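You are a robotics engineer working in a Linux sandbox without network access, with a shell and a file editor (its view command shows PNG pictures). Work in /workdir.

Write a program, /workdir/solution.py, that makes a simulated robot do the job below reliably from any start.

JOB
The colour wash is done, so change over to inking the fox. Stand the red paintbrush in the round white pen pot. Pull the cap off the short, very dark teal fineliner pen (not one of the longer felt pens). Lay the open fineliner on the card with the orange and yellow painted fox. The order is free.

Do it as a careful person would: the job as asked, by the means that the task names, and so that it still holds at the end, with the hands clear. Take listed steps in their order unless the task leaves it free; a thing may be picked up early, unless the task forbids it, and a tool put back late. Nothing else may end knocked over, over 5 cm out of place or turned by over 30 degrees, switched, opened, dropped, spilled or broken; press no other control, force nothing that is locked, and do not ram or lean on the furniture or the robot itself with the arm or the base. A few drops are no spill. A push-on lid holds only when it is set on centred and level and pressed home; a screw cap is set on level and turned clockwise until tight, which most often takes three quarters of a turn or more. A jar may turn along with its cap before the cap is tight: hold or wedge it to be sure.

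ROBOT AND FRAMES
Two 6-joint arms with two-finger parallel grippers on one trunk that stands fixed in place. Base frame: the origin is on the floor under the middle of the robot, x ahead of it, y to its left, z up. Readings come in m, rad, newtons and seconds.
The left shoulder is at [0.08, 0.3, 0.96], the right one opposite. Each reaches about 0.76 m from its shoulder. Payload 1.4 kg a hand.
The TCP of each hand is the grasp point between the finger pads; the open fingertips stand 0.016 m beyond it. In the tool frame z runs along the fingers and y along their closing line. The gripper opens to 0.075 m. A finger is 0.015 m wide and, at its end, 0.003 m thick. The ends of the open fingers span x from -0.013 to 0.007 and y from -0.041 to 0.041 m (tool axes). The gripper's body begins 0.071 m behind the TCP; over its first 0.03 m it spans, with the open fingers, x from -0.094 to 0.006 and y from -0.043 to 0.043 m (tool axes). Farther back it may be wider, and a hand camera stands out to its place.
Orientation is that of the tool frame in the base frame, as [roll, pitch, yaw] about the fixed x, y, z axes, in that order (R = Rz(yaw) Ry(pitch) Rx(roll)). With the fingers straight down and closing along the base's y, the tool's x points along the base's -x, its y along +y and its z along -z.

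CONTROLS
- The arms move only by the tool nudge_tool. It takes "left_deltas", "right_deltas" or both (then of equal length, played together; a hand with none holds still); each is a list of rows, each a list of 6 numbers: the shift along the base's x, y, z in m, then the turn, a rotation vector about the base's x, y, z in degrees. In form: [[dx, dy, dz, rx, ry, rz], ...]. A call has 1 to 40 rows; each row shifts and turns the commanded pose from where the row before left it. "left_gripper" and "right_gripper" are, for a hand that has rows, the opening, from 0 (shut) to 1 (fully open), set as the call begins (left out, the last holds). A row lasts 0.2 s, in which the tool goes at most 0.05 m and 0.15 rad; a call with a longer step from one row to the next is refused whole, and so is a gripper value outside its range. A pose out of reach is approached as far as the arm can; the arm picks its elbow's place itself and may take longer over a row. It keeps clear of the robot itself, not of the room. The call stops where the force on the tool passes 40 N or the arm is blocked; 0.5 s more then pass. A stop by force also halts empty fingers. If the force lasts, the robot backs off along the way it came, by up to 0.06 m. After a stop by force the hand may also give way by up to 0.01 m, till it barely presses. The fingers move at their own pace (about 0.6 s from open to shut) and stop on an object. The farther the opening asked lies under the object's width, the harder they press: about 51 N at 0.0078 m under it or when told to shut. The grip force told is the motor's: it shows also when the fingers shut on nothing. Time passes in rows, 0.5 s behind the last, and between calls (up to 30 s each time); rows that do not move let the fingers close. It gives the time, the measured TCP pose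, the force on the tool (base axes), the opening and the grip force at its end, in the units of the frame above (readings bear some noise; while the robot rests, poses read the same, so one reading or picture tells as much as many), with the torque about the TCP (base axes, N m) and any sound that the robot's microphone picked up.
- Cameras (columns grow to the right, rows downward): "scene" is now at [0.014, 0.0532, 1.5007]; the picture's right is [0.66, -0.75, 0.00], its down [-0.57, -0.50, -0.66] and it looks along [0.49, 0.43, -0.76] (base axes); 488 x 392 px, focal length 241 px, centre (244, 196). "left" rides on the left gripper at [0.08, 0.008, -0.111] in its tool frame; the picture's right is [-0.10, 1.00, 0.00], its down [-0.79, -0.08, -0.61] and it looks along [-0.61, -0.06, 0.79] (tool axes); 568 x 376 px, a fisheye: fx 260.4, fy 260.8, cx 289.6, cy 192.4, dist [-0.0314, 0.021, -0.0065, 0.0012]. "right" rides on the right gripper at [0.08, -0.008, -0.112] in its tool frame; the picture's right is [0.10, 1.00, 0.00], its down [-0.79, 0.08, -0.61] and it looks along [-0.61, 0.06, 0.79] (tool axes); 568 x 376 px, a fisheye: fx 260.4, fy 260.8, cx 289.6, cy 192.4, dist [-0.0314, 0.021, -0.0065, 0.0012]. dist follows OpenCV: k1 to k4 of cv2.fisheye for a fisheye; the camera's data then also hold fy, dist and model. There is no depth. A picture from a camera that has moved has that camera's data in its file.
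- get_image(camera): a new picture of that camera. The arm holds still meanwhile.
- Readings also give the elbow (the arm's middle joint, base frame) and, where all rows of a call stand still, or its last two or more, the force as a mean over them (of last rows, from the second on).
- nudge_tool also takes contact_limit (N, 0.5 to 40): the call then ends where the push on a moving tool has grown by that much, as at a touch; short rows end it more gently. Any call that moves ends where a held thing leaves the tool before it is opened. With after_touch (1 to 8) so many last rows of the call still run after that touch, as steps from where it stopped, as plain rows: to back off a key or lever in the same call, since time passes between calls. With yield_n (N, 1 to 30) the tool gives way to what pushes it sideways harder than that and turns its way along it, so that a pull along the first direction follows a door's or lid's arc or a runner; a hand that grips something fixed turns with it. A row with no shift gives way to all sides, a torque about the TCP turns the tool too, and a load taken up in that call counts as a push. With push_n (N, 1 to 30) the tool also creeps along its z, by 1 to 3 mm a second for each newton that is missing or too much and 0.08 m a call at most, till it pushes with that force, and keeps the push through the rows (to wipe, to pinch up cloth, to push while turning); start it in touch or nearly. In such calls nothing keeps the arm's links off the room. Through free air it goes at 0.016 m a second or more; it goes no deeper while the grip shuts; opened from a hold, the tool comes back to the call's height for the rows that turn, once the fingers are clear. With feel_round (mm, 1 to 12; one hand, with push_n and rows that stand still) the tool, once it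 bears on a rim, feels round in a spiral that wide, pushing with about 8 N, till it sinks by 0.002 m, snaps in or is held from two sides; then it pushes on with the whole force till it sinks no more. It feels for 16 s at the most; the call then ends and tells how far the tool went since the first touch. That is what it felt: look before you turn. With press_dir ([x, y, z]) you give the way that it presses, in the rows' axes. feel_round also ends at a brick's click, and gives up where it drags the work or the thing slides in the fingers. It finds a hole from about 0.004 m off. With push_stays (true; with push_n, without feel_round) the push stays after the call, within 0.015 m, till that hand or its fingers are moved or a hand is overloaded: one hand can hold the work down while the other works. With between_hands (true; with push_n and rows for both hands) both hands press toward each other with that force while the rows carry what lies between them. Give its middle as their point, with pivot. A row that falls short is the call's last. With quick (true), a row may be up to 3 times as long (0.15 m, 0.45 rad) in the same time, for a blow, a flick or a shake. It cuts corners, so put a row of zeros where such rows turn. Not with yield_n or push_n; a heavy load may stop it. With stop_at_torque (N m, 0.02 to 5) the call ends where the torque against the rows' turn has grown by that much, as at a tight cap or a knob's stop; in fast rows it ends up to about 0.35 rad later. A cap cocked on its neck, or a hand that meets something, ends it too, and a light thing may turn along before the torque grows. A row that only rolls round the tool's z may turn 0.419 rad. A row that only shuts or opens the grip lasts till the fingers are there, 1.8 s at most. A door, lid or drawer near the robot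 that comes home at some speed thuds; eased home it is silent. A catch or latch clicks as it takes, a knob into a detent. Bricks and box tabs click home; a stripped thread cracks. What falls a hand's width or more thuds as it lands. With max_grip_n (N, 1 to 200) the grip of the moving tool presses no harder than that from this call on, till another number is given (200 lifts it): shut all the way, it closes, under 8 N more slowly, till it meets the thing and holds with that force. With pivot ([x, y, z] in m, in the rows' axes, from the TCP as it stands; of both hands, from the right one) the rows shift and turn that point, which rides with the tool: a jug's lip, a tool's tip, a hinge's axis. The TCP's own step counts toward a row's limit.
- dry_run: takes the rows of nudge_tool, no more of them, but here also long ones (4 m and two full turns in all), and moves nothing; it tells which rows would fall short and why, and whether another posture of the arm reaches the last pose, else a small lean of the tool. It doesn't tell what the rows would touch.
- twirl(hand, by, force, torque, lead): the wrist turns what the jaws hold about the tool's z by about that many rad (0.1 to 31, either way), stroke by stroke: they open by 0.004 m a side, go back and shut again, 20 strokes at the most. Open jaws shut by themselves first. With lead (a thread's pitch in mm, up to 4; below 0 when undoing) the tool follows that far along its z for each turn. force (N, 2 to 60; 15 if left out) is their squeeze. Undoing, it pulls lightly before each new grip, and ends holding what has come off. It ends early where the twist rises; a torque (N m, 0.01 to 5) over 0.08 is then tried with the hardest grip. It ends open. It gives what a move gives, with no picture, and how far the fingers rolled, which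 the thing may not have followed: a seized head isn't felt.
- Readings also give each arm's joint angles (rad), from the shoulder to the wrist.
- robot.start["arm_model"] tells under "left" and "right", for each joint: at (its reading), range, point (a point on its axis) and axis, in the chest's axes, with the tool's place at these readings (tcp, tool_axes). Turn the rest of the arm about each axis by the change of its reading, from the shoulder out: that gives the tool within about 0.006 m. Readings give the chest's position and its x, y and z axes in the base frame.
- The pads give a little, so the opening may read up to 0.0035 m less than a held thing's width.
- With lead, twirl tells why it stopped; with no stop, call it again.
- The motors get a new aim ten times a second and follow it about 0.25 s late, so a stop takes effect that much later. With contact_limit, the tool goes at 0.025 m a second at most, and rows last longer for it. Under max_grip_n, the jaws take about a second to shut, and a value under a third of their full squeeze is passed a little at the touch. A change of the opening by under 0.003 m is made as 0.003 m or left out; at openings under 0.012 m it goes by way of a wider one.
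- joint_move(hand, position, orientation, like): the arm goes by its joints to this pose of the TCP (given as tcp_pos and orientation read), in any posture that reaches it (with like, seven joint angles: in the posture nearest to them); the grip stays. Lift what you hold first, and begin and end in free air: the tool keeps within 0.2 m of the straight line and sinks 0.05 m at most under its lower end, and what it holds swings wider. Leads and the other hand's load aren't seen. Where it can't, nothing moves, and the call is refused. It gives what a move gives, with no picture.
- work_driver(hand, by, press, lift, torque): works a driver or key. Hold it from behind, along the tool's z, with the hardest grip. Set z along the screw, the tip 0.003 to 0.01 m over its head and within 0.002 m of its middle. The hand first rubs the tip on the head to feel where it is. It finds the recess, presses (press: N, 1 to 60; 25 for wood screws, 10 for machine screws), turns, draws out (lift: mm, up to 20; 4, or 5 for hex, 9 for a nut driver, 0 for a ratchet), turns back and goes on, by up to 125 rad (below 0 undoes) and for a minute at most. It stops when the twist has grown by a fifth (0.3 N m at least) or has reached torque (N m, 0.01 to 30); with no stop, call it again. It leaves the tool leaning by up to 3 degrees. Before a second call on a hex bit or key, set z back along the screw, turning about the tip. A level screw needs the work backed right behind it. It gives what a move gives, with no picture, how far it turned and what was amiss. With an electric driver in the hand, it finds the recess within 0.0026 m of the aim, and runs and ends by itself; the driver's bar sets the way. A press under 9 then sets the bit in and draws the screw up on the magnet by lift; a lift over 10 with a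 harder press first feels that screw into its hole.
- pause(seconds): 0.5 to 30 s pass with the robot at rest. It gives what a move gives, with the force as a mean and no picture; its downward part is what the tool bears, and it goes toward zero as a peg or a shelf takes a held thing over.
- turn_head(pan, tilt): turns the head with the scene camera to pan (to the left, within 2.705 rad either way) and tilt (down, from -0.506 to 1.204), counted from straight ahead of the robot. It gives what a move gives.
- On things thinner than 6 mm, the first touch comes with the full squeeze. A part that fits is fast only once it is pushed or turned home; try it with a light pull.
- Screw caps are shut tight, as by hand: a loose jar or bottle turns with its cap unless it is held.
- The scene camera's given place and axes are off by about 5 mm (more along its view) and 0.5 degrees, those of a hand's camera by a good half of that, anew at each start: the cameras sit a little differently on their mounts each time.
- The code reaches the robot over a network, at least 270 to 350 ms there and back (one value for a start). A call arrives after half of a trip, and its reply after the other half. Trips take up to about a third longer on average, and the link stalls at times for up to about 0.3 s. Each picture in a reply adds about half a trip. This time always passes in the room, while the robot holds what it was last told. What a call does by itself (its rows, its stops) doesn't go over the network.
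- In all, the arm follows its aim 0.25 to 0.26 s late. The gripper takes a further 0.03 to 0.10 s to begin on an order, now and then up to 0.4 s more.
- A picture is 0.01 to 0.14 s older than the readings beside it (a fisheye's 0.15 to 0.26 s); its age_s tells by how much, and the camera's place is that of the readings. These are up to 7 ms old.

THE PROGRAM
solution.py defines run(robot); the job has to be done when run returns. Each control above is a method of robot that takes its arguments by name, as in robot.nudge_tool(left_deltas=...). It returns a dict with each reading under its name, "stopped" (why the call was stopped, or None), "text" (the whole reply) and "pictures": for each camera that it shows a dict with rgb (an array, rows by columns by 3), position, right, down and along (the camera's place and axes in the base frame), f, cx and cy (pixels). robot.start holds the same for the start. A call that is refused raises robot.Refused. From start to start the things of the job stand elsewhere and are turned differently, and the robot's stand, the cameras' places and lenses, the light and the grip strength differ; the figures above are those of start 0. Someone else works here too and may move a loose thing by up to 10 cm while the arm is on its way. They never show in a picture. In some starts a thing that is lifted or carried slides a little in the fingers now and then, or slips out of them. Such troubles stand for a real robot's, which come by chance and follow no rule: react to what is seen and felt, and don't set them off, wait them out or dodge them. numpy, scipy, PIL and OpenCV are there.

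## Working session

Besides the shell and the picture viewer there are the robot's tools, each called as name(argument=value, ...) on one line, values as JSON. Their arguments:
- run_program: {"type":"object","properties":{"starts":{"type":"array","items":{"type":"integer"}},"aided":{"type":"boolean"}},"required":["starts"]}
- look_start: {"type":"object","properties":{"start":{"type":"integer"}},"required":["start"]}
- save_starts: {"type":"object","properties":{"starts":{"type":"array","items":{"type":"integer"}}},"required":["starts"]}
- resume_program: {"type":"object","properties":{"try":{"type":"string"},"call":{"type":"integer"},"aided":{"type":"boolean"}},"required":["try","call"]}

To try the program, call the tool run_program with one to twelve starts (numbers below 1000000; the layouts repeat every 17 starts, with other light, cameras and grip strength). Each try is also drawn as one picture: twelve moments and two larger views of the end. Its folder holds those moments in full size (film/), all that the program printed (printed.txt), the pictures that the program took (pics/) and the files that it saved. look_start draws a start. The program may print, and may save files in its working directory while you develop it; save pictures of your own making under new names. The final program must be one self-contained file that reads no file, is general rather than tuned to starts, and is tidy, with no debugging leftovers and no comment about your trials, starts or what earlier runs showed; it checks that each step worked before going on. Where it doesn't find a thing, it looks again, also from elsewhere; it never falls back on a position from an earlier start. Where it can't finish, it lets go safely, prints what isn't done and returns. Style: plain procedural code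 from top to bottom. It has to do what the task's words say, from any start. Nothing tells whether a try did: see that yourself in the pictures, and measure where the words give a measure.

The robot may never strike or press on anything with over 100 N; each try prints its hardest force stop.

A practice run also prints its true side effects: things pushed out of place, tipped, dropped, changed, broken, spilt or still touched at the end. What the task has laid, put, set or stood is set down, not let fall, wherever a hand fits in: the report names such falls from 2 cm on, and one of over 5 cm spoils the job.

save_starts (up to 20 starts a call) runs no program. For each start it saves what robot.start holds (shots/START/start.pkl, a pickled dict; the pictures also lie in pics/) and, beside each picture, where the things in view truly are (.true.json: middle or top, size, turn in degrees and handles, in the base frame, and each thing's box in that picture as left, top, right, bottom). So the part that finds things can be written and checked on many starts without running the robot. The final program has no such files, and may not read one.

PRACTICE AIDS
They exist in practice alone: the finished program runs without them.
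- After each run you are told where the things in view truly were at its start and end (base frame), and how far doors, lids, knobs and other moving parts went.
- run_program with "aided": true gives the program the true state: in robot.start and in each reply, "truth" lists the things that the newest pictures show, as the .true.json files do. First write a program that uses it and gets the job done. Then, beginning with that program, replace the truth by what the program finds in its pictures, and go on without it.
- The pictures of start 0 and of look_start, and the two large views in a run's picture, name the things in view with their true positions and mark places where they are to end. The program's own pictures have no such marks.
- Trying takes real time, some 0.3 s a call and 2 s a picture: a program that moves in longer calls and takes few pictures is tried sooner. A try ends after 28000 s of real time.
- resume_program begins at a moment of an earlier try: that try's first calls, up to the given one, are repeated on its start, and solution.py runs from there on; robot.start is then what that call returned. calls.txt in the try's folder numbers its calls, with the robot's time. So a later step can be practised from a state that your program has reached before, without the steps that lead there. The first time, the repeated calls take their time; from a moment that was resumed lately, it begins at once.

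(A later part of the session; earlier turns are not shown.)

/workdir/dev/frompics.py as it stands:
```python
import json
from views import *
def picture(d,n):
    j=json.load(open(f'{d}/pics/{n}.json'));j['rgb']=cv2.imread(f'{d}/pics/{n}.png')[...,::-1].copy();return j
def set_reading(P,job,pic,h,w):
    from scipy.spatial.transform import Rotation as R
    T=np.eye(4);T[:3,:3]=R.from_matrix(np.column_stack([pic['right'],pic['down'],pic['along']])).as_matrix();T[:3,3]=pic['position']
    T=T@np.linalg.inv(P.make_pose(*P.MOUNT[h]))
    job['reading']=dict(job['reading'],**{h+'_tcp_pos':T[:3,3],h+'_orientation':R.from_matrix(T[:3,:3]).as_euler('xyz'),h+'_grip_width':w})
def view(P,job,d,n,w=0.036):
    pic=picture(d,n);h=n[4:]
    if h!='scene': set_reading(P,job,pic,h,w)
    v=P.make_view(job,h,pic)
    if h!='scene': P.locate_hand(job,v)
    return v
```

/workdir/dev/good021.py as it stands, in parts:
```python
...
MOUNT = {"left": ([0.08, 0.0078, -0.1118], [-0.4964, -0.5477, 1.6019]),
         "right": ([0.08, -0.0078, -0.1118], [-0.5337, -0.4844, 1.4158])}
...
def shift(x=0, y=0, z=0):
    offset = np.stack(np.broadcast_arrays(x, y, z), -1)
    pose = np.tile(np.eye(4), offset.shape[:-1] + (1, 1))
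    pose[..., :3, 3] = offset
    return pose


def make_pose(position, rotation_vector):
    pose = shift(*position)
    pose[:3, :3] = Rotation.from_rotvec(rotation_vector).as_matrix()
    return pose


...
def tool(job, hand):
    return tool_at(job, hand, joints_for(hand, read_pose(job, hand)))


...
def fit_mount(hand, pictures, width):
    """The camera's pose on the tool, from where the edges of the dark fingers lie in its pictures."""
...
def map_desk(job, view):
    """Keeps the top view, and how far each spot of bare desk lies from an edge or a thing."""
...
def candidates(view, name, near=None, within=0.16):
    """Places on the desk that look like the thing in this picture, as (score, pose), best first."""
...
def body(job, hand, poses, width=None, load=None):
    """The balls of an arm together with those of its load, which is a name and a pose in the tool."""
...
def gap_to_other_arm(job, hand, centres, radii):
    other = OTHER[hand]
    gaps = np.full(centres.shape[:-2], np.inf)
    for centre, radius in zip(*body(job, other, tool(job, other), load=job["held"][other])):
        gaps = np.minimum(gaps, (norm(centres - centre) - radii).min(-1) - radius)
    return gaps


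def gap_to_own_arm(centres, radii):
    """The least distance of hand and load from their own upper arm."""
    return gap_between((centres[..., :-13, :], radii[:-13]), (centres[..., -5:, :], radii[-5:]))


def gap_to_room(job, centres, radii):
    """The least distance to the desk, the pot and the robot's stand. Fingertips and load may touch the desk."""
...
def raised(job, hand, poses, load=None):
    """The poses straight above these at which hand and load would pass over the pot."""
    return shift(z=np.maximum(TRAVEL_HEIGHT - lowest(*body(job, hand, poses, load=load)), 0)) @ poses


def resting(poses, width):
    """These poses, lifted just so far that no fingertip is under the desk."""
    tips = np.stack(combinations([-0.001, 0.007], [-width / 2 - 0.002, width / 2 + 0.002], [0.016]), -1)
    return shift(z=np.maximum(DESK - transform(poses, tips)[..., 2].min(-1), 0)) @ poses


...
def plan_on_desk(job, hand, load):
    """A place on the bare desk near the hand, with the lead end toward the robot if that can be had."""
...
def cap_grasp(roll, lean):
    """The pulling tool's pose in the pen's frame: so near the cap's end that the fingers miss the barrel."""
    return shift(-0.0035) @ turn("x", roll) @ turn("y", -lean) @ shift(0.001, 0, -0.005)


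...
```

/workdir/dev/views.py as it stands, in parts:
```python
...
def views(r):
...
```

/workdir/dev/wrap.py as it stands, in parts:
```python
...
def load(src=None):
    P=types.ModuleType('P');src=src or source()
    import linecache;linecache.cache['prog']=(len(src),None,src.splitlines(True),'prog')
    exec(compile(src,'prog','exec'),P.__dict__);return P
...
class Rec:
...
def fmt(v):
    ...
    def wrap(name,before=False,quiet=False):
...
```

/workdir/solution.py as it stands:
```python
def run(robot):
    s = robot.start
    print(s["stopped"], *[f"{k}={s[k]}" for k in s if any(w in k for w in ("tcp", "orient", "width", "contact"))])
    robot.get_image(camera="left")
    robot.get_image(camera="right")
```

resume_program(try="024_start2055", call=43)

```text
start 2055: the program ran to its end; ended at 86 s after 2 calls; force stops 0; side effects: fineliner is still touched; fineliner/cap is still touched; picture: runs/026_start2055/film.png
truly, at the start (base frame, m): red paintbrush middle [0.479, -0.185, 0.764], turned -45.0 degrees; pen pot middle [0.404, -0.084, 0.809], turned 42.0 degrees; fineliner middle [0.342, 0.088, 0.765], turned -45.0 degrees; painted fox card middle [0.608, 0.212, 0.76], turned -47.0 degrees; clear ruler middle [0.429, 0.295, 0.761], turned -15.0 degrees; dark red pen cap middle [0.44, 0.316, 0.764], turned -101.0 degrees; scarlet pen cap middle [0.395, 0.377, 0.764], turned -112.0 degrees; salmon pen cap middle [0.448, 0.367, 0.764], turned -100.0 degrees; scarlet felt pen middle [0.46, 0.351, 0.764], turned -112.0 degrees; dark red felt pen middle [0.509, 0.302, 0.764], turned -101.0 degrees; salmon felt pen middle [0.517, 0.355, 0.764], turned -100.0 degrees; pencil middle [0.255, 0.297, 0.764], turned -42.0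 degrees; pencil sketch card middle [0.291, 0.402, 0.76], turned -41.0 degrees; orange felt pen middle [0.571, 0.323, 0.764], turned 73.0 degrees; plum felt pen middle [0.547, 0.452, 0.766], turned 173.0 degrees; violet felt pen middle [0.557, 0.451, 0.766], turned 173.0 degrees
truly, at the end (base frame, m): red paintbrush middle [0.479, -0.185, 0.764], turned -45.0 degrees; pen pot middle [0.404, -0.084, 0.809], turned 42.0 degrees; fineliner middle [0.45, 0.059, 0.933], turned -75.0 degrees; painted fox card middle [0.608, 0.212, 0.76], turned -47.0 degrees; fineliner cap middle [0.402, 0.046, 0.932], turned -75.0 degrees; clear ruler middle [0.429, 0.295, 0.761], turned -15.0 degrees; dark red felt pen middle [0.509, 0.302, 0.764], turned -101.0 degrees; dark red pen cap middle [0.44, 0.316, 0.764], turned -101.0 degrees; orange felt pen middle [0.571, 0.323, 0.764], turned 73.0 degrees; scarlet felt pen middle [0.46, 0.351, 0.764], turned -112.0 degrees; salmon felt pen middle [0.517, 0.355, 0.764], turned -100.0 degrees; orange pen cap middle [0.638, 0.302, 0.764], turned 73.0 degrees; pencil middle [0.255, 0.297, 0.764], turned -42.0 degrees; salmon pen cap middle [0.448, 0.367, 0.764], turned -100.0 degrees; scarlet pen cap middle [0.395, 0.377, 0.764], turned -112.0 degrees; water glass middle [0.763, 0.213, 0.817], turned -45.0 degrees
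None left_tcp_pos=[0.4646, 0.0734, 0.9407] left_orientation=[-2.367, -0.031, -2.845] left_contact_force=[-16.8, -2.4, -2.2] left_grip_width=0.0084 right_tcp_pos=[0.3978, 0.0239, 0.9264] right_orientation=[2.356, 0.117, -3.075] right_contact_force=[9.3, 0.2, 2.0] right_grip_width=0.0086
```

```bash
cd /workdir; cp dev/good021.py solution.py; python3 - <<'E'
from PIL import Image
import glob
W=Image.new('RGB',(1400,1000))
for j,r in enumerate(('025','026')):
    l=sorted(glob.glob(f'runs/{r}_start2055/pics/*left.png'))[-1];rr=sorted(glob.glob(f'runs/{r}_start2055/pics/*right.png'))[-1]
    g=lambda v:int(255*(v/255)**0.55)
    W.paste(Image.open(l).point(g).crop((190,0,365,125)).resize((700,500),Image.BICUBIC),(0,500*j))
    W.paste(Image.open(rr).point(g).crop((205,110,380,235)).resize((700,500),Image.BICUBIC),(700,500*j))
W.save('tmp/a.png')
E
```

```text
(no output)
```

View /workdir/tmp/a.png

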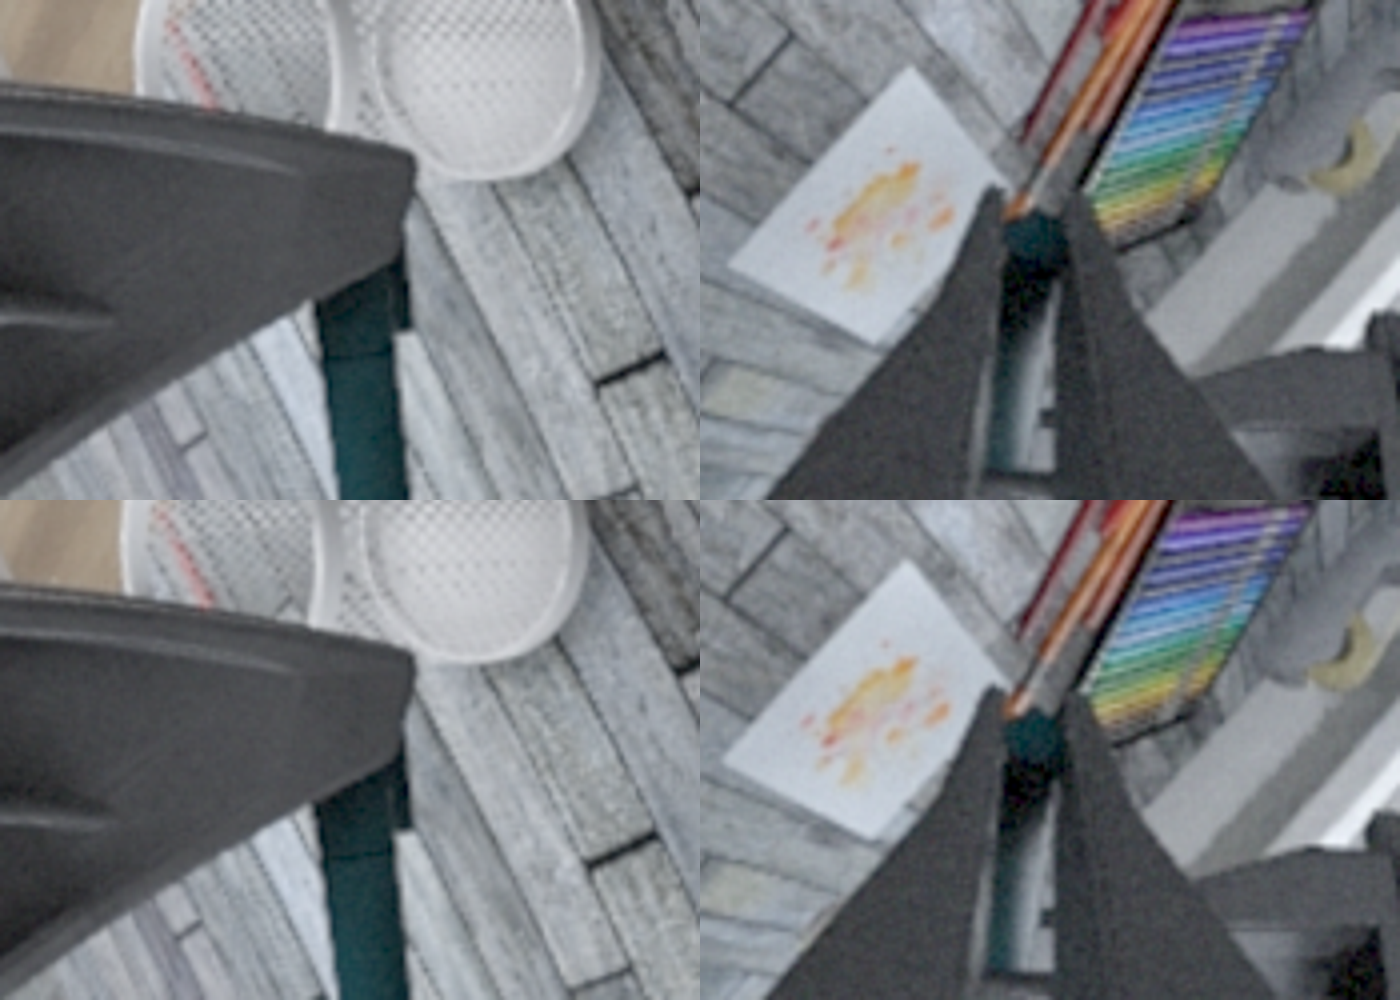

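```bash
cd /workdir; cat > solution.py <<'E'
def run(robot):
    s = robot.start
    print(s["text"][:1000])
    robot.get_image(camera="left")
    robot.get_image(camera="right")
E
```

```text
(no output)
```

resume_program(try="024_start2055", call=44)

```text
start 2055: the program ran to its end; ended at 88 s after 2 calls; force stops 0; side effects: fineliner is still touched; fineliner/cap is still touched; picture: runs/027_start2055/film.png
truly, at the start (base frame, m): red paintbrush middle [0.479, -0.185, 0.764], turned -45.0 degrees; pen pot middle [0.404, -0.084, 0.809], turned 42.0 degrees; fineliner middle [0.342, 0.088, 0.765], turned -45.0 degrees; painted fox card middle [0.608, 0.212, 0.76], turned -47.0 degrees; clear ruler middle [0.429, 0.295, 0.761], turned -15.0 degrees; dark red pen cap middle [0.44, 0.316, 0.764], turned -101.0 degrees; scarlet pen cap middle [0.395, 0.377, 0.764], turned -112.0 degrees; salmon pen cap middle [0.448, 0.367, 0.764], turned -100.0 degrees; scarlet felt pen middle [0.46, 0.351, 0.764], turned -112.0 degrees; dark red felt pen middle [0.509, 0.302, 0.764], turned -101.0 degrees; salmon felt pen middle [0.517, 0.355, 0.764], turned -100.0 degrees; pencil middle [0.255, 0.297, 0.764], turned -42.0 degrees; pencil sketch card middle [0.291, 0.402, 0.76], turned -41.0 degrees; orange felt pen middle [0.571, 0.323, 0.764], turned 73.0 degrees; plum felt pen middle [0.547, 0.452, 0.766], turned 173.0 degrees; violet felt pen middle [0.557, 0.451, 0.766], turned 173.0 degrees
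truly, at the end (base frame, m): red paintbrush middle [0.479, -0.185, 0.764], turned -45.0 degrees; pen pot middle [0.404, -0.084, 0.809], turned 42.0 degrees; fineliner middle [0.537, 0.093, 0.953], turned -84.0 degrees; painted fox card middle [0.608, 0.212, 0.76], turned -47.0 degrees; fineliner cap middle [0.309, 0.04, 0.906], turned -49.0 degrees; dark red felt pen middle [0.509, 0.302, 0.764], turned -101.0 degrees; water glass middle [0.763, 0.213, 0.817], turned -45.0 degrees; orange pen cap middle [0.638, 0.302, 0.764], turned 73.0 degrees; orange felt pen middle [0.571, 0.323, 0.764], turned 73.0 degrees; clear ruler middle [0.429, 0.295, 0.761], turned -15.0 degrees; spray bottle cap middle [0.816, 0.134, 0.837], turned -45.0 degrees; dark red pen cap middle [0.44, 0.316, 0.764], turned -101.0 degrees; pencil middle [0.255, 0.297, 0.764], turned -42.0 degrees; salmon felt pen middle [0.517, 0.355, 0.764], turned -100.0 degrees; scarlet felt pen middle [0.46, 0.351, 0.764], turned -112.0 degrees; small spray bottle middle [0.816, 0.134, 0.798], turned -45.0 degrees
t: 86.5
left_tcp_pos: [0.5444, 0.1048, 0.9612]
left_orientation: [-2.307, 0.27, -2.688]
left_contact_force: [2.3, -0.8, -0.7]
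left_torque: [-0.03, 0.13, -0.03]
left_grip_width: 0.0084
left_finger_force: 52.3
left_joint angles: [0.176, 0.527, 0.0, 1.494, 0.389, 1.054, 0.71]
left_elbow: [0.2099, 0.2731, 1.1882]
right_tcp_pos: [0.3146, 0.0194, 0.9157]
right_orientation: [2.363, -0.232, -2.974]
right_contact_force: [-2.3, -1.6, 0.5]
right_torque: [-0.01, -0.06, -0.02]
right_grip_width: 0.0086
right_finger_force: 52.1
right_joint angles: [0.562, 0.552, 0.0, 1.63, 0.794, 0.78, 0.559]
right_elbow: [0.194, -0.2161, 1.1849]
left joints allow a turn about the tool's z of: [2.793, -1.222]
right joints allow a turn about the tool's z of: [1.396, -2.793]
chest position: [-0.0001, -0.0001, 0.9601]
chest axes: [[1.0, 0.0, 0.0], [0.0, 1.0, 0.0], [0.0, 0.0, 1.0]]
head pan, tilt: [0.099, 0.998]
heard: pop
```

```bash
cd /workdir; cp dev/good021.py solution.py; python3 - <<'E'
import json,glob,numpy as np,solution as P
from scipy.spatial.transform import Rotation as R
from PIL import Image
def tcp(f,h):
    pic=json.load(open(f));T=np.eye(4);T[:3,:3]=R.from_matrix(np.column_stack([pic['right'],pic['down'],pic['along']])).as_matrix();T[:3,3]=pic['position']
    return (T@np.linalg.inv(P.make_pose(*P.MOUNT[h])))[:3,3].round(4)
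for f in ['runs/024_start2055/pics/047_left.json','runs/024_start2055/pics/060_left.json']+glob.glob('runs/027_start2055/pics/*left.json'): print(f,tcp(f,'left'))
print(sorted(glob.glob('runs/024_start2055/film/*')))
W=Image.new('RGB',(568*2,376))
g=lambda v:int(255*(v/255)**0.7)
W.paste(Image.open('runs/024_start2055/pics/060_left.png').point(g),(0,0))
W.paste(Image.open(glob.glob('runs/027_start2055/pics/*left.png')[0]).point(g),(568,0))
W.resize((1704,564),Image.LANCZOS).save('tmp/a.png')
E
```

```text
runs/024_start2055/pics/047_left.json [0.4584 0.0675 0.9427]
runs/024_start2055/pics/060_left.json [0.5446 0.1038 0.9611]
runs/027_start2055/pics/059_left.json [0.545  0.1039 0.9613]
['runs/024_start2055/film/00_0s.png', 'runs/024_start2055/film/01_16s.png', 'runs/024_start2055/film/02_31s.png', 'runs/024_start2055/film/03_49s.png', 'runs/024_start2055/film/04_74s.png', 'runs/024_start2055/film/05_97s.png', 'runs/024_start2055/film/06_117s.png', 'runs/024_start2055/film/07_148s.png', 'runs/024_start2055/film/08_166s.png', 'runs/024_start2055/film/09_206s.png', 'runs/024_start2055/film/10_239s.png', 'runs/024_start2055/film/11_268s.png']
```

View /workdir/tmp/a.png

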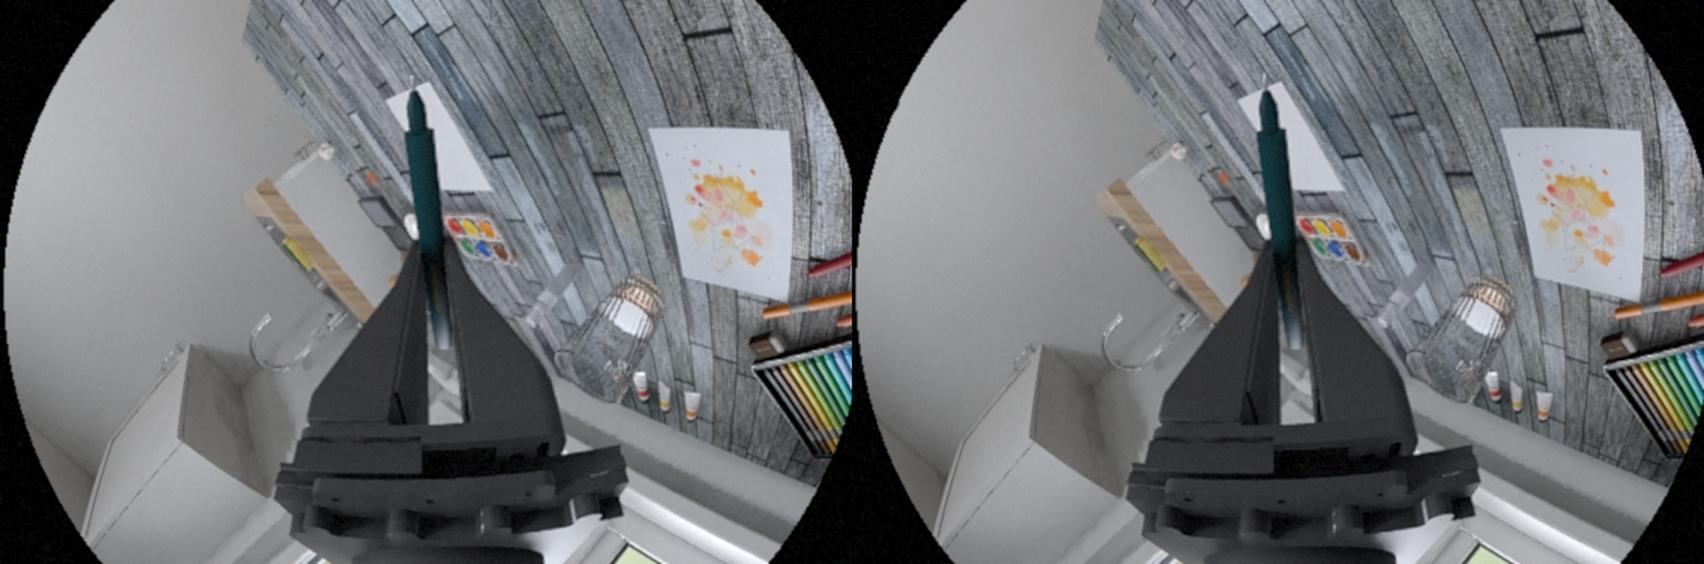

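```bash
cd /workdir; cat > solution.py <<'E'
import numpy as np
def run(robot):
    robot.get_image(camera="right")
    r = robot.nudge_tool(right_deltas=[[0, 0, 0.02, 0, 0, 0]] * 4)
    print(r["t"], r["right_grip_width"], r["stopped"])
    for d in ([0.1, 0, 0, 0, 0, 0], [0, 0.1, 0, 0, 0, 0], [0, 0, 0.06, 0, 0, 0], [0.07, 0, 0, 0, -20, 0]):
        d = np.array(d)
        r = robot.nudge_tool(right_deltas=[list(d), [0] * 6, list(-d), [0] * 6] * 3, quick=True)
        print(r["t"], r["right_grip_width"], r["stopped"])
    robot.get_image(camera="right")
E
```

```text
(no output)
```

resume_program(try="024_start2055", call=44)

```text
start 2055: the program ran to its end; ended at 96 s after 7 calls; force stops 0; side effects: fineliner is still touched; fineliner/cap is still touched; picture: runs/028_start2055/film.png
truly, at the start (base frame, m): red paintbrush middle [0.479, -0.185, 0.764], turned -45.0 degrees; pen pot middle [0.404, -0.084, 0.809], turned 42.0 degrees; fineliner middle [0.342, 0.088, 0.765], turned -45.0 degrees; painted fox card middle [0.608, 0.212, 0.76], turned -47.0 degrees; clear ruler middle [0.429, 0.295, 0.761], turned -15.0 degrees; dark red pen cap middle [0.44, 0.316, 0.764], turned -101.0 degrees; scarlet pen cap middle [0.395, 0.377, 0.764], turned -112.0 degrees; salmon pen cap middle [0.448, 0.367, 0.764], turned -100.0 degrees; scarlet felt pen middle [0.46, 0.351, 0.764], turned -112.0 degrees; dark red felt pen middle [0.509, 0.302, 0.764], turned -101.0 degrees; salmon felt pen middle [0.517, 0.355, 0.764], turned -100.0 degrees; pencil middle [0.255, 0.297, 0.764], turned -42.0 degrees; pencil sketch card middle [0.291, 0.402, 0.76], turned -41.0 degrees; orange felt pen middle [0.571, 0.323, 0.764], turned 73.0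 degrees; plum felt pen middle [0.547, 0.452, 0.766], turned 173.0 degrees; violet felt pen middle [0.557, 0.451, 0.766], turned 173.0 degrees
truly, at the end (base frame, m): red paintbrush middle [0.479, -0.185, 0.764], turned -45.0 degrees; pen pot middle [0.404, -0.084, 0.809], turned 42.0 degrees; fineliner middle [0.538, 0.093, 0.954], turned -84.0 degrees; painted fox card middle [0.608, 0.212, 0.76], turned -47.0 degrees; fineliner cap middle [0.418, 0.07, 1.018], turned -58.0 degrees; dark red felt pen middle [0.509, 0.302, 0.764], turned -101.0 degrees; water glass middle [0.763, 0.213, 0.817], turned -45.0 degrees; orange pen cap middle [0.638, 0.302, 0.764], turned 73.0 degrees; orange felt pen middle [0.571, 0.323, 0.764], turned 73.0 degrees; clear ruler middle [0.429, 0.295, 0.761], turned -15.0 degrees; spray bottle cap middle [0.816, 0.134, 0.837], turned -45.0 degrees; dark red pen cap middle [0.44, 0.316, 0.764], turned -101.0 degrees; salmon felt pen middle [0.517, 0.355, 0.764], turned -100.0 degrees; scarlet felt pen middle [0.46, 0.351, 0.764], turned -112.0 degrees; small spray bottle middle [0.816, 0.134, 0.798], turned -45.0 degrees; eraser middle [0.675, 0.33, 0.765], turned -7.0 degrees
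88.7 0.0086 None
91.9 0.0086 None
93.0 0.0086 None
94.0 0.0086 None
95.6 0.0086 stopped in row 2 (right hand): the arm was blocked; the commanded pose is now the measured one
```

```bash
cd /workdir; cat > solution.py <<'E'
def run(robot):
    for i in range(8):
        robot.get_image(camera="left")
        r = robot.nudge_tool(left_deltas=[[0, 0.005, 0, 0, 0, 0]] * 3)
        print(r["t"], r["left_tcp_pos"], r["left_grip_width"], r["left_finger_force"], r["stopped"])
        if r["left_grip_width"] < 0.003:
            break
E
```

```text
(no output)
```

resume_program(try="021_start2045", call=47)

```text
start 2045: the program ran to its end; ended at 115 s after 16 calls; force stops 0; side effects: fineliner is still touched; fineliner/cap is still touched; picture: runs/029_start2045/film.png
truly, at the start (base frame, m): red paintbrush middle [0.308, -0.27, 0.764], turned -90.0 degrees; pen pot middle [0.338, -0.185, 0.809], turned 29.0 degrees; fineliner middle [0.404, 0.02, 0.765], turned -90.0 degrees; painted fox card middle [0.68, -0.08, 0.76], turned -92.0 degrees; pencil middle [0.49, 0.23, 0.764], turned -87.0 degrees; pencil sketch card middle [0.59, 0.278, 0.76], turned -86.0 degrees; blank card middle [0.585, -0.4, 0.76], turned -93.0 degrees; scarlet pen cap middle [0.646, 0.187, 0.764], turned -157.0 degrees; fineliner cap middle [0.355, 0.021, 0.765], turned -90.0 degrees; clear ruler middle [0.612, 0.105, 0.761], turned -60.0 degrees; dark red pen cap middle [0.635, 0.112, 0.764], turned -146.0 degrees; salmon pen cap middle [0.677, 0.143, 0.764], turned -145.0 degrees; orange paint pan middle [0.715, -0.392, 0.766], turned -90.0 degrees; scarlet felt pen middle [0.673, 0.123, 0.764], turned -157.0 degrees; fan switch middle [0.734, 0.387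, 0.788], slid to 0.0 (shut 0.0, open 0.012); yellow paint pan middle [0.715, -0.43, 0.766], turned -50.0 degrees
truly, at the end (base frame, m): red paintbrush middle [0.308, -0.27, 0.764], turned -90.0 degrees; pen pot middle [0.338, -0.185, 0.809], turned 29.0 degrees; fineliner middle [0.544, 0.04, 0.982], turned -71.0 degrees; painted fox card middle [0.68, -0.08, 0.76], turned -92.0 degrees; fineliner cap middle [0.378, 0.135, 0.919], turned -96.0 degrees; pencil middle [0.49, 0.23, 0.764], turned -87.0 degrees; clear ruler middle [0.612, 0.105, 0.761], turned -60.0 degrees; dark red pen cap middle [0.635, 0.112, 0.764], turned -146.0 degrees; dark red felt pen middle [0.673, 0.054, 0.764], turned -146.0 degrees; scarlet felt pen middle [0.673, 0.123, 0.764], turned -157.0 degrees; salmon pen cap middle [0.677, 0.143, 0.764], turned -145.0 degrees; salmon felt pen middle [0.716, 0.085, 0.764], turned -145.0 degrees; orange felt pen middle [0.732, 0.024, 0.764], turned 28.0 degrees; scarlet pen cap middle [0.646, 0.187, 0.764], turned -157.0 degrees; pencil sketch card middle [0.59, 0.278, 0.76], turned -86.0 degrees; orange pen cap middle [0.765, -0.038, 0.764], turned 28.0 degrees
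truly, parts that move: fan switch slides from 0 (shut) to 12 (open) mm: 0 at the start, 0 to 0 on the way, 0 at the end
100.1 [0.3622, 0.0276, 0.9404] 0.0087 50.1 None
102.2 [0.3623, 0.0431, 0.9418] 0.0087 50.2 None
104.3 [0.3611, 0.0584, 0.9412] 0.0087 49.6 None
106.4 [0.3616, 0.0732, 0.94] 0.0087 50.3 None
108.8 [0.3623, 0.0886, 0.9399] 0.0087 49.8 None
110.9 [0.362, 0.1041, 0.9399] 0.0087 50.1 None
113.1 [0.3621, 0.1195, 0.941] 0.0087 49.6 None
115.2 [0.3624, 0.1341, 0.94] 0.0087 50.2 None
```

```bash
cd /workdir; cat > solution.py <<'E'
import numpy as np
from scipy.spatial.transform import Rotation as R
def run(robot):
    turn = np.degrees((R.from_euler("xyz", [-2.606, 0.386, -3.049]) * R.from_euler("xyz", [-2.28, 0.299, -2.593]).inv()).as_rotvec())
    row = np.r_[[-0.067, 0.02, -0.02], turn] / 5
    for i in range(12):
        r = robot.nudge_tool(left_deltas=[list(row)] * 7 + [list(-row)] * 7)
        print(r["t"], r["left_grip_width"], r["stopped"])
        if r["left_grip_width"] < 0.003:
            break
    robot.get_image(camera="left")
E
```

```text
(no output)
```

resume_program(try="021_start2045", call=48)

```text
start 2045: the program ran to its end; ended at 144 s after 13 calls; force stops 0; side effects: fineliner is still touched; fineliner/cap is still touched; picture: runs/030_start2045/film.png
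truly, at the start (base frame, m): red paintbrush middle [0.308, -0.27, 0.764], turned -90.0 degrees; pen pot middle [0.338, -0.185, 0.809], turned 29.0 degrees; fineliner middle [0.404, 0.02, 0.765], turned -90.0 degrees; painted fox card middle [0.68, -0.08, 0.76], turned -92.0 degrees; pencil middle [0.49, 0.23, 0.764], turned -87.0 degrees; pencil sketch card middle [0.59, 0.278, 0.76], turned -86.0 degrees; blank card middle [0.585, -0.4, 0.76], turned -93.0 degrees; scarlet pen cap middle [0.646, 0.187, 0.764], turned -157.0 degrees; fineliner cap middle [0.355, 0.021, 0.765], turned -90.0 degrees; clear ruler middle [0.612, 0.105, 0.761], turned -60.0 degrees; dark red pen cap middle [0.635, 0.112, 0.764], turned -146.0 degrees; salmon pen cap middle [0.677, 0.143, 0.764], turned -145.0 degrees; orange paint pan middle [0.715, -0.392, 0.766], turned -90.0 degrees; scarlet felt pen middle [0.673, 0.123, 0.764], turned -157.0 degrees; fan switch middle [0.734, 0.387, 0.788], slid to 0.0 (shut 0.0, open 0.012); yellow paint pan middle [0.715, -0.43, 0.766], turned -50.0 degrees
truly, at the end (base frame, m): red paintbrush middle [0.308, -0.27, 0.764], turned -90.0 degrees; pen pot middle [0.338, -0.185, 0.809], turned 29.0 degrees; fineliner middle [0.545, 0.04, 0.984], turned -71.0 degrees; painted fox card middle [0.68, -0.08, 0.76], turned -92.0 degrees; fineliner cap middle [0.376, 0.021, 0.919], turned -101.0 degrees; clear ruler middle [0.612, 0.105, 0.761], turned -60.0 degrees; dark red pen cap middle [0.635, 0.112, 0.764], turned -146.0 degrees; dark red felt pen middle [0.673, 0.054, 0.764], turned -146.0 degrees; scarlet felt pen middle [0.673, 0.123, 0.764], turned -157.0 degrees; salmon pen cap middle [0.677, 0.143, 0.764], turned -145.0 degrees;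 salmon felt pen middle [0.716, 0.085, 0.764], turned -145.0 degrees; orange felt pen middle [0.732, 0.024, 0.764], turned 28.0 degrees; pencil middle [0.49, 0.23, 0.764], turned -87.0 degrees; scarlet pen cap middle [0.646, 0.187, 0.764], turned -157.0 degrees; orange pen cap middle [0.765, -0.038, 0.764], turned 28.0 degrees; pencil sketch card middle [0.59, 0.278, 0.76], turned -86.0 degrees
truly, parts that move: fan switch slides from 0 (shut) to 12 (open) mm: 0 at the start, 0 to 0 on the way, 0 at the end
102.3 0.0087 None
106.0 0.0087 None
109.7 0.0087 None
113.5 0.0087 None
117.1 0.0087 None
120.9 0.0087 None
124.7 0.0086 None
128.3 0.0086 None
132.1 0.0086 None
135.8 0.0086 None
139.5 0.0086 None
143.3 0.0086 None
```

```bash
cd /workdir; cp dev/good021.py solution.py; cd runs/024_start577215; ls pics | grep png | sed 's/.png//' | tr '\n' ' '; echo; sed -n 84,166p calls.txt | sed 's/nudge_tool/n/; s/get_image/IMG/; s/ s / /' | tr '\n' ';'
```

```text
000_left 000_right 000_scene 005_left 009_right 010_scene 011_scene 012_scene 015_left 018_scene 021_left 022_scene 025_left 028_left 039_left 042_left 045_left 046_right 048_left 049_right 062_left 065_left 066_scene 069_left 086_right 087_scene 089_right 101_scene 102_scene 104_right 107_scene 109_right 110_scene 112_right 115_right 126_right 128_left 129_scene 130_left 133_scene 134_left 136_scene 137_left 147_scene 149_right 152_scene 154_left 156_scene 157_scene 159_left 161_scene 163_left 164_scene 166_left 168_left 177_scene 179_left 180_scene 182_left 192_scene 194_left 
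84 170.3 n;85 170.6 IMG;86 177.0 n;87 177.4 IMG;88 178.3 IMG;89 180.8 n;90 181.1 IMG;91 183.7 n;92 185.0 n;93 185.3 IMG;94 187.0 n;95 188.9 n;96 190.4 n;97 191.9 n;98 193.8 n;99 195.5 n;100 198.4 n;101 202.8 n;102 203.1 IMG;103 209.6 n;104 210.0 IMG;105 210.8 IMG;106 211.3 IMG;107 214.0 n;108 215.3 n;109 215.7 IMG;110 216.2 IMG;111 220.0 n;112 220.3 IMG;113 220.9 IMG;114 227.5 n;115 230.4 n;116 232.3 n;117 234.2 n;118 236.3 n;119 238.4 n;120 245.7 n;121 246.0 IMG;122 252.7 n;123 253.0 IMG;124 259.9 n;125 260.3 IMG;126 266.6 n;127 267.0 IMG;128 273.9 n;129 274.3 IMG;130 275.0 IMG;131 280.8 n;132 281.1 IMG;133 287.5 n;134 287.8 IMG;135 293.8 n;136 294.2 IMG;137 295.1 IMG;138 297.5 n;139 297.9 IMG;140 300.7 n;141 301.1 IMG;142 302.9 n;143 304.8 n;144 306.1 n;145 307.5 n;146 309.4 n;147 311.0 n;148 313.9 n;149 314.2 IMG;150 318.9 n;151 319.3 IMG;152 320.2 IMG;153 322.5 n;154 322.9 IMG;155 325.7 n;156 327.4 n;157 328.9 n;158 330.7 n;159 332.5 n;160 334.6 n;161 337.3 n;162 343.6 n;163 344.0 IMG;164 350.6 n;165 351.0 IMG;166 357.4 n;
```

View /workdir/runs/024_start577215/film.png

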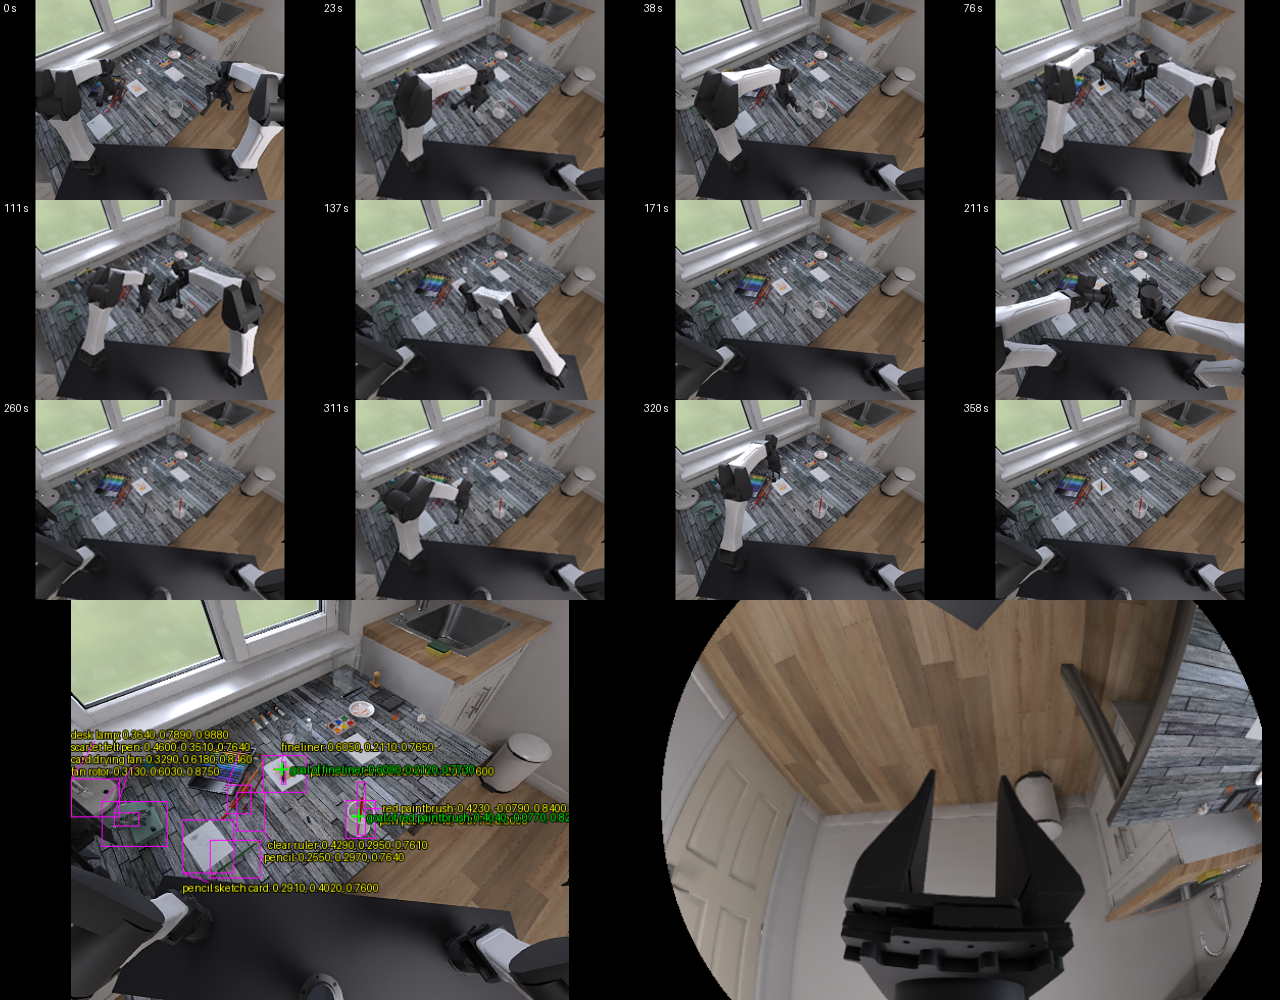

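```bash
cd /workdir; sed -n 38,52p runs/024_start577215/calls.txt | tr '\n' ';'; cat > solution.py <<'E'
import pickle
def run(robot):
    pickle.dump({k: v for k, v in robot.start.items() if k != "pictures"}, open("state.pkl", "wb"))
E
cat dev/t26.py; sed -n 1,200p dev/wrap.py | head -120
```

```text
38 75.3 s get_image;39 76.0 s get_image;40 78.4 s nudge_tool;41 79.7 s nudge_tool;42 80.9 s nudge_tool;43 82.2 s nudge_tool;44 83.5 s nudge_tool;45 85.3 s nudge_tool;46 87.3 s nudge_tool;47 89.1 s nudge_tool;48 91.0 s nudge_tool;49 91.5 s get_image;50 96.8 s nudge_tool;51 97.2 s get_image;52 98.0 s get_image;import re,time
from views import *
P=wrap.load()
for d in sorted(glob.glob('/workdir/runs/01[16]_start*')):
    V=views(d);job=next(v['job'] for v in V.values() if any(v['job']['held'].values()));h=P.holder_of(job,'pen')
    t=time.time();c,pen,g=P.plan_pull(job,h);pu=P.OTHER[h]
    R=P.pulling(job,pu,pen@g,np.outer([0,12,24,36],pen[:3,0]))
    print(d[-11:],h[0],round(c,1),P.place(pen)[:2],round(np.degrees(P.heading_of(pen))),'grip',round(np.degrees(np.arcsin(job['held'][h][1][2,0]))),'gap',np.round(P.gap_to_room(job,*P.body(job,pu,R,0.01))*1000),np.round(P.solve(job,pu,R)[1],1),round(time.time()-t,1))
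"""dev wrapper: runs the program from a snapshot of dev/src, traces it, records all calls (truth is stripped before the program sees it)"""
import sys,os,glob,types,pickle,time,traceback
import numpy as np
np.set_printoptions(precision=4,suppress=True,linewidth=200)
def source(): return ''.join(open(f).read() for f in sorted(glob.glob('/workdir/dev/src/*.py')))
def load(src=None):
    P=types.ModuleType('P');src=src or source()
    import linecache;linecache.cache['prog']=(len(src),None,src.splitlines(True),'prog')
    exec(compile(src,'prog','exec'),P.__dict__);return P
NAMES={'pen':'fineliner','open pen':'fineliner','cap':'fineliner cap','brush':'red paintbrush','pot':'pen pot','card':'painted fox card'}
class Rec:
    def __init__(s,robot,out):
        s.r=robot;s.Refused=robot.Refused;s.log=[('start',{},robot.start)];s.out=out;s.truth={};s.start=s.strip(robot.start)
    def strip(s,r):
        for t in r.get('truth') or []: s.truth[t['name']]=t
        return {k:v for k,v in r.items() if k!='truth'}
    def __getattr__(s,name):
        def f(**kw):
            try: r=getattr(s.r,name)(**kw)
            except s.Refused as e: s.out('REFUSED',name,e);raise
            s.log.append((name,kw,r))
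            if name!='get_image':
                extra=[l for l in r['text'].split('\n') if not l.startswith(('left_','right_','chest','head','t:','left joints','right joints','stops so far'))]
                o=f"#{len(s.log)-1} t{r['t']:.0f} {name}"
                for h in('left','right'):
                    if h+'_deltas' in kw:
                        o+=f" {h[0]} n{len(kw[h+'_deltas'])} d{np.round(np.sum(kw[h+'_deltas'],0)[:3]*1000).astype(int)} p{np.array(r[h+'_tcp_pos'])} F{np.round(r[h+'_contact_force'])} w{r[h+'_grip_width']*1000:.1f}"+(f" g{kw[h+'_gripper']*75:.0f}" if h+'_gripper' in kw else '')
                s.out('      ',o,'STOPPED '+str(r['stopped']) if r['stopped'] else '',('TEXT',extra) if extra else '')
            return s.strip(r)
        return f
def fmt(v):
    if isinstance(v,np.ndarray):
        if v.shape==(4,4): return f"<{v[:3,3]} x{np.round(v[:3,0],2)} z{np.round(v[:3,2],2)}>"
        return str(v) if v.size<7 else f'arr{v.shape}'
    if isinstance(v,dict): return 'view:'+v['camera'] if 'camera' in v else ''
    if isinstance(v,(tuple,list)): return '('+', '.join(map(fmt,v))+')'
    if isinstance(v,(float,np.floating)): return f'{v:.3f}'
    if callable(v): return v.__name__
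    return str(v)
def trace(P,rec,out,hook=None):
    st={'depth':0,'quiet':0}
    def wrap(name,before=False,quiet=False):
        if not hasattr(P,name): return
        f=getattr(P,name)
        def g(*a,**k):
            if st['quiet']: return f(*a,**k)
            if isinstance(a[0],dict) and 'robot' in a[0]: st['job']=a[0]
            args=' '.join(fmt(x) for x in a if not(isinstance(x,np.ndarray) and x.ndim==2 and not before))
            if before: out(' '*st['depth']+name.upper(),args)
            st['depth']+=1;st['quiet']+=quiet;t=time.process_time()
            try: r=f(*a,**k)
            finally: st['depth']-=1;st['quiet']-=quiet
            job=st.get('job');more=''
            if name=='look':
                r['n']=len(rec.log)-1;more=f"#{r['n']}"
                if a[1]!='scene': more+=f" {'sure' if r['sure'] else 'UNSURE'} off{np.round(P.place(job['offset'][a[1]])*1000,1)} tw{np.round(np.degrees(P.turn_between(np.eye(4),job['twist'][a[1]])),1)} at {fmt(P.tool(job,a[1]))}"
            if name=='spot':
                n=a[2];T=rec.truth.get(NAMES[n])
                if n in job['things']:
                    p=job['things'][n];more=f"{P.middle(n,p)[:2]} h{np.degrees(P.heading_of(p)):.0f} scores {[round(float(P.likeness([v],n,p)),2) for v in a[1]]}"
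                if T: more+=f" true {T['centre'][:2]} yaw {T['yaw']}"
            if name=='measure_load':
                n=job['held'][a[1]][0];T=rec.truth.get(NAMES[n]);more=f"mid {P.middle(n,r)}"+(f" true {T['centre']} tilt {T['tilt']} yaw {T['yaw']}" if T else '')
            if name.startswith('plan_') and name not in('plan_pick','plan_pull'): more=f"q{np.round(P.solve(job,a[1],r[1])[0],2)}"
            if not before: out(' '*st['depth']+name,args,'->',fmt(r) if name!='look' else '',more,f'[{time.process_time()-t:.1f}s]' if time.process_time()-t>1 else '')
            if hook: hook(name,job,a,r)
            return r
        g.__name__=name;setattr(P,name,g)
    for n in 'do_fineliner do_cap do_brush find pick_up pull_cap put_on_desk lower let_go check_pen check_brush'.split(): wrap(n,True)
    for n in 'look spot fit_load measure_load end_thickness fit_mount standing_score'.split(): wrap(n)
    for n in 'plan_pick plan_pull plan_on_desk plan_on_card plan_in_pot'.split(): wrap(n,quiet=True)
    P.print=lambda *a:(out('PRINT',*a),print(*a))
    return st
def snap(job,v,rec):
    j={k:dict(job[k]) for k in('things','held','offset','twist','mount','bias')};j['reading']={k:x for k,x in job['reading'].items() if k!='pictures'};j['potted']=job['potted']
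    return dict({k:x for k,x in v.items() if not(isinstance(x,np.ndarray) and x.dtype!=np.uint8 and x.size>100)},job=j,truth=dict(rec.truth))
def run(robot):
    V={}
    def hook(name,job,a,r):
        if name=='look': V[r['n']]=snap(job,r,rec)
    f=open('dbg.txt','w');out=lambda *a:print(*a,file=f,flush=True)
    src=open('/workdir/dev/snapshot.py').read();open('prog.txt','w').write(src)
    P=load(src);rec=Rec(robot,out);st=trace(P,rec,out,hook)
    import scen;scen.install(P,rec,out)
    try: P.run(rec)
    except Exception: out(traceback.format_exc());print('CRASH',traceback.format_exc()[-300:])
    finally: pickle.dump(rec.log,open('log.pkl','wb'));pickle.dump((V,{k:st['job'].get(k) for k in('grain','mapped','room')}),open('views.pkl','wb'))
class Replay:
    class Refused(Exception): pass
    def __init__(s,log): s.log=log;s.start=log[0][2];s.i=0
    def __getattr__(s,name):
        def f(**kw):
            s.i+=1
            if s.i>=len(s.log) or s.log[s.i][0]!=name or set(kw)!=set(s.log[s.i][1]) or kw.get('camera')!=s.log[s.i][1].get('camera'): raise KeyboardInterrupt(f'diverged at {s.i}')
            return s.log[s.i][2]
        return f
def replay(d,hook=None,out=lambda *a:None,src=None):
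    P=load(src or open(d+'/prog.txt').read());rec=Rec(Replay(pickle.load(open(d+'/log.pkl','rb'))),out)
    st=trace(P,rec,out,(lambda *a:hook(P,rec,*a)) if hook else None);P.print=out
    try: P.run(rec)
    except (KeyboardInterrupt,Exception) as e: print('replay end',repr(e))
    return P,st['job']
```

```bash
cd /workdir; cat solution.py
```

```text
import pickle
def run(robot):
    pickle.dump({k: v for k, v in robot.start.items() if k != "pictures"}, open("state.pkl", "wb"))
```

resume_program(try="024_start577215", call=48)

```text
start 577215: the program ran to its end; ended at 91 s after 0 calls; force stops 0; side effects: fineliner is still touched; fineliner/cap is still touched; picture: runs/031_start577215/film.png
truly, at the start (base frame, m): red paintbrush middle [0.479, -0.185, 0.764], turned -45.0 degrees; pen pot middle [0.404, -0.077, 0.809], turned -35.0 degrees; fineliner middle [0.342, 0.088, 0.765], turned -45.0 degrees; painted fox card middle [0.608, 0.212, 0.76], turned -47.0 degrees; clear ruler middle [0.429, 0.295, 0.761], turned -15.0 degrees; dark red pen cap middle [0.44, 0.316, 0.764], turned -101.0 degrees; scarlet pen cap middle [0.395, 0.377, 0.764], turned -112.0 degrees; salmon pen cap middle [0.448, 0.367, 0.764], turned -100.0 degrees; scarlet felt pen middle [0.46, 0.351, 0.764], turned -112.0 degrees; dark red felt pen middle [0.509, 0.302, 0.764], turned -101.0 degrees; salmon felt pen middle [0.517, 0.355, 0.764], turned -100.0 degrees; pencil middle [0.255, 0.297, 0.764], turned -42.0 degrees; pencil sketch card middle [0.291, 0.402, 0.76], turned -41.0 degrees; orange felt pen middle [0.571, 0.323, 0.764], turned 73.0 degrees; plum felt pen middle [0.547, 0.452, 0.766], turned 173.0 degrees; violet felt pen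 middle [0.557, 0.451, 0.766], turned 173.0 degrees
truly, at the end (base frame, m): red paintbrush middle [0.479, -0.185, 0.764], turned -45.0 degrees; pen pot middle [0.404, -0.077, 0.809], turned -35.0 degrees; fineliner middle [0.564, 0.085, 0.934], turned -83.0 degrees; painted fox card middle [0.608, 0.212, 0.76], turned -47.0 degrees; fineliner cap middle [0.385, 0.048, 0.929], turned -57.0 degrees; water glass middle [0.763, 0.213, 0.817], turned -45.0 degrees; dark red felt pen middle [0.509, 0.302, 0.764], turned -101.0 degrees; orange pen cap middle [0.638, 0.302, 0.764], turned 73.0 degrees; small spray bottle middle [0.816, 0.134, 0.798], turned -45.0 degrees; orange felt pen middle [0.571, 0.323, 0.764], turned 73.0 degrees; clear ruler middle [0.429, 0.295, 0.761], turned -15.0 degrees; eraser middle [0.675, 0.33, 0.765], turned -7.0 degrees; dark red pen cap middle [0.44, 0.316, 0.764], turned -101.0 degrees; salmon felt pen middle [0.517, 0.355, 0.764], turned -100.0 degrees; blank card middle [0.767, -0.081, 0.76], turned -48.0 degrees; scarlet felt pen middle [0.46, 0.351, 0.764], turned -112.0 degrees
truly, parts that move: fan switch slides from 0 (shut) to 12 (open) mm: 0 at the start, 0 to 0 on the way, 0 at the end
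```

```bash
cd /workdir; cp dev/good021.py solution.py; cd dev; cat > t27.py <<'E'
from frompics import *
P=wrap.load()
d='/workdir/runs/024_start577215'
S=pickle.load(open('/workdir/runs/031_start577215/state.pkl','rb'))
V=views('020_184');v0=V[min(V)]
job=copy.deepcopy(v0['job']);job['things']={}
sc=view(P,job,d,'010_scene');P.map_desk(job,sc)
for n in('pot','brush','card'): job['things'][n]=P.candidates(sc,n)[0][1]
for h,n in(('left','005'),('right','009')): job['mount'][h]=P.fit_mount(h,[picture(d,'000_'+h),picture(d,n+'_'+h)],0.075)
for n in '000_left 000_right 015_left 021_left 025_left 028_left 039_left 042_left 045_left 046_right 048_left 049_right 062_left'.split():
    v=view(P,job,d,n,0.075 if n[:3]=='000' else 0.036);print(n,v['sure'],end='; ')
job['reading']=S
job['held']={'left':('open pen',P.shift(z=P.PINCH)@P.shift(0.06)),'right':('cap',np.linalg.inv(P.cap_grasp(0,np.radians(20))))}
pickle.dump(job,open('job577.pkl','wb'))
E
python3 t27.py; cat > t28.py <<'E'
from views import *
P=wrap.load();job=pickle.load(open('job577.pkl','rb'));h='right'
for lean in(20,35):
    job['held']['right']=('cap',np.linalg.inv(P.cap_grasp(0,np.radians(lean))));load=job['held'][h]
    c,rod=P.plan_on_desk(job,h,load);g=P.resting(rod@np.linalg.inv(load[1]),0.018);up=P.raised(job,h,g,load)
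    print(lean,c,wrap.fmt(rod),'now',wrap.fmt(P.tool(job,h)),'left',wrap.fmt(P.tool(job,'left')))
    for p in(P.tool(job,h),g,up):
        a=P.body(job,h,p,None,load);print('   room %.3f own %.3f other %.3f'%(P.gap_to_room(job,*a),P.gap_to_own_arm(*a),P.gap_to_other_arm(job,h,*a)))
E
python3 t28.py
```

```text
000_left True; 000_right True; 015_left True; 021_left True; 025_left True; 028_left True; 039_left True; 042_left True; 045_left True; 046_right True; 048_left True; 049_right True; 062_left True; 20 1.1699257008113706 <[0.3012 0.1426 0.7647] x[-0.77 -0.64  0.  ] z[-0.  0. -1.]> now <[0.3713 0.0403 0.9361] x[-0.99 -0.04  0.1 ] z[-0.1   0.69 -0.72]> left <[0.5648 0.0933 0.9414] x[-0.95 -0.28 -0.15] z[ 0.3  -0.67 -0.68]>
   room 0.094 own 0.174 other 0.078
   room 0.029 own 0.229 other 0.053
   room 0.084 own 0.177 other -0.007
35 1.003726295988517 <[ 0.5712 -0.0374  0.7647] x[-0.77 -0.64  0.  ] z[-0.  0. -1.]> now <[0.3713 0.0403 0.9361] x[-0.99 -0.04  0.1 ] z[-0.1   0.69 -0.72]> left <[0.5648 0.0933 0.9414] x[-0.95 -0.28 -0.15] z[ 0.3  -0.67 -0.68]>
   room 0.094 own 0.174 other 0.078
   room 0.028 own 0.239 other 0.072
   room 0.083 own 0.228 other 0.089
```

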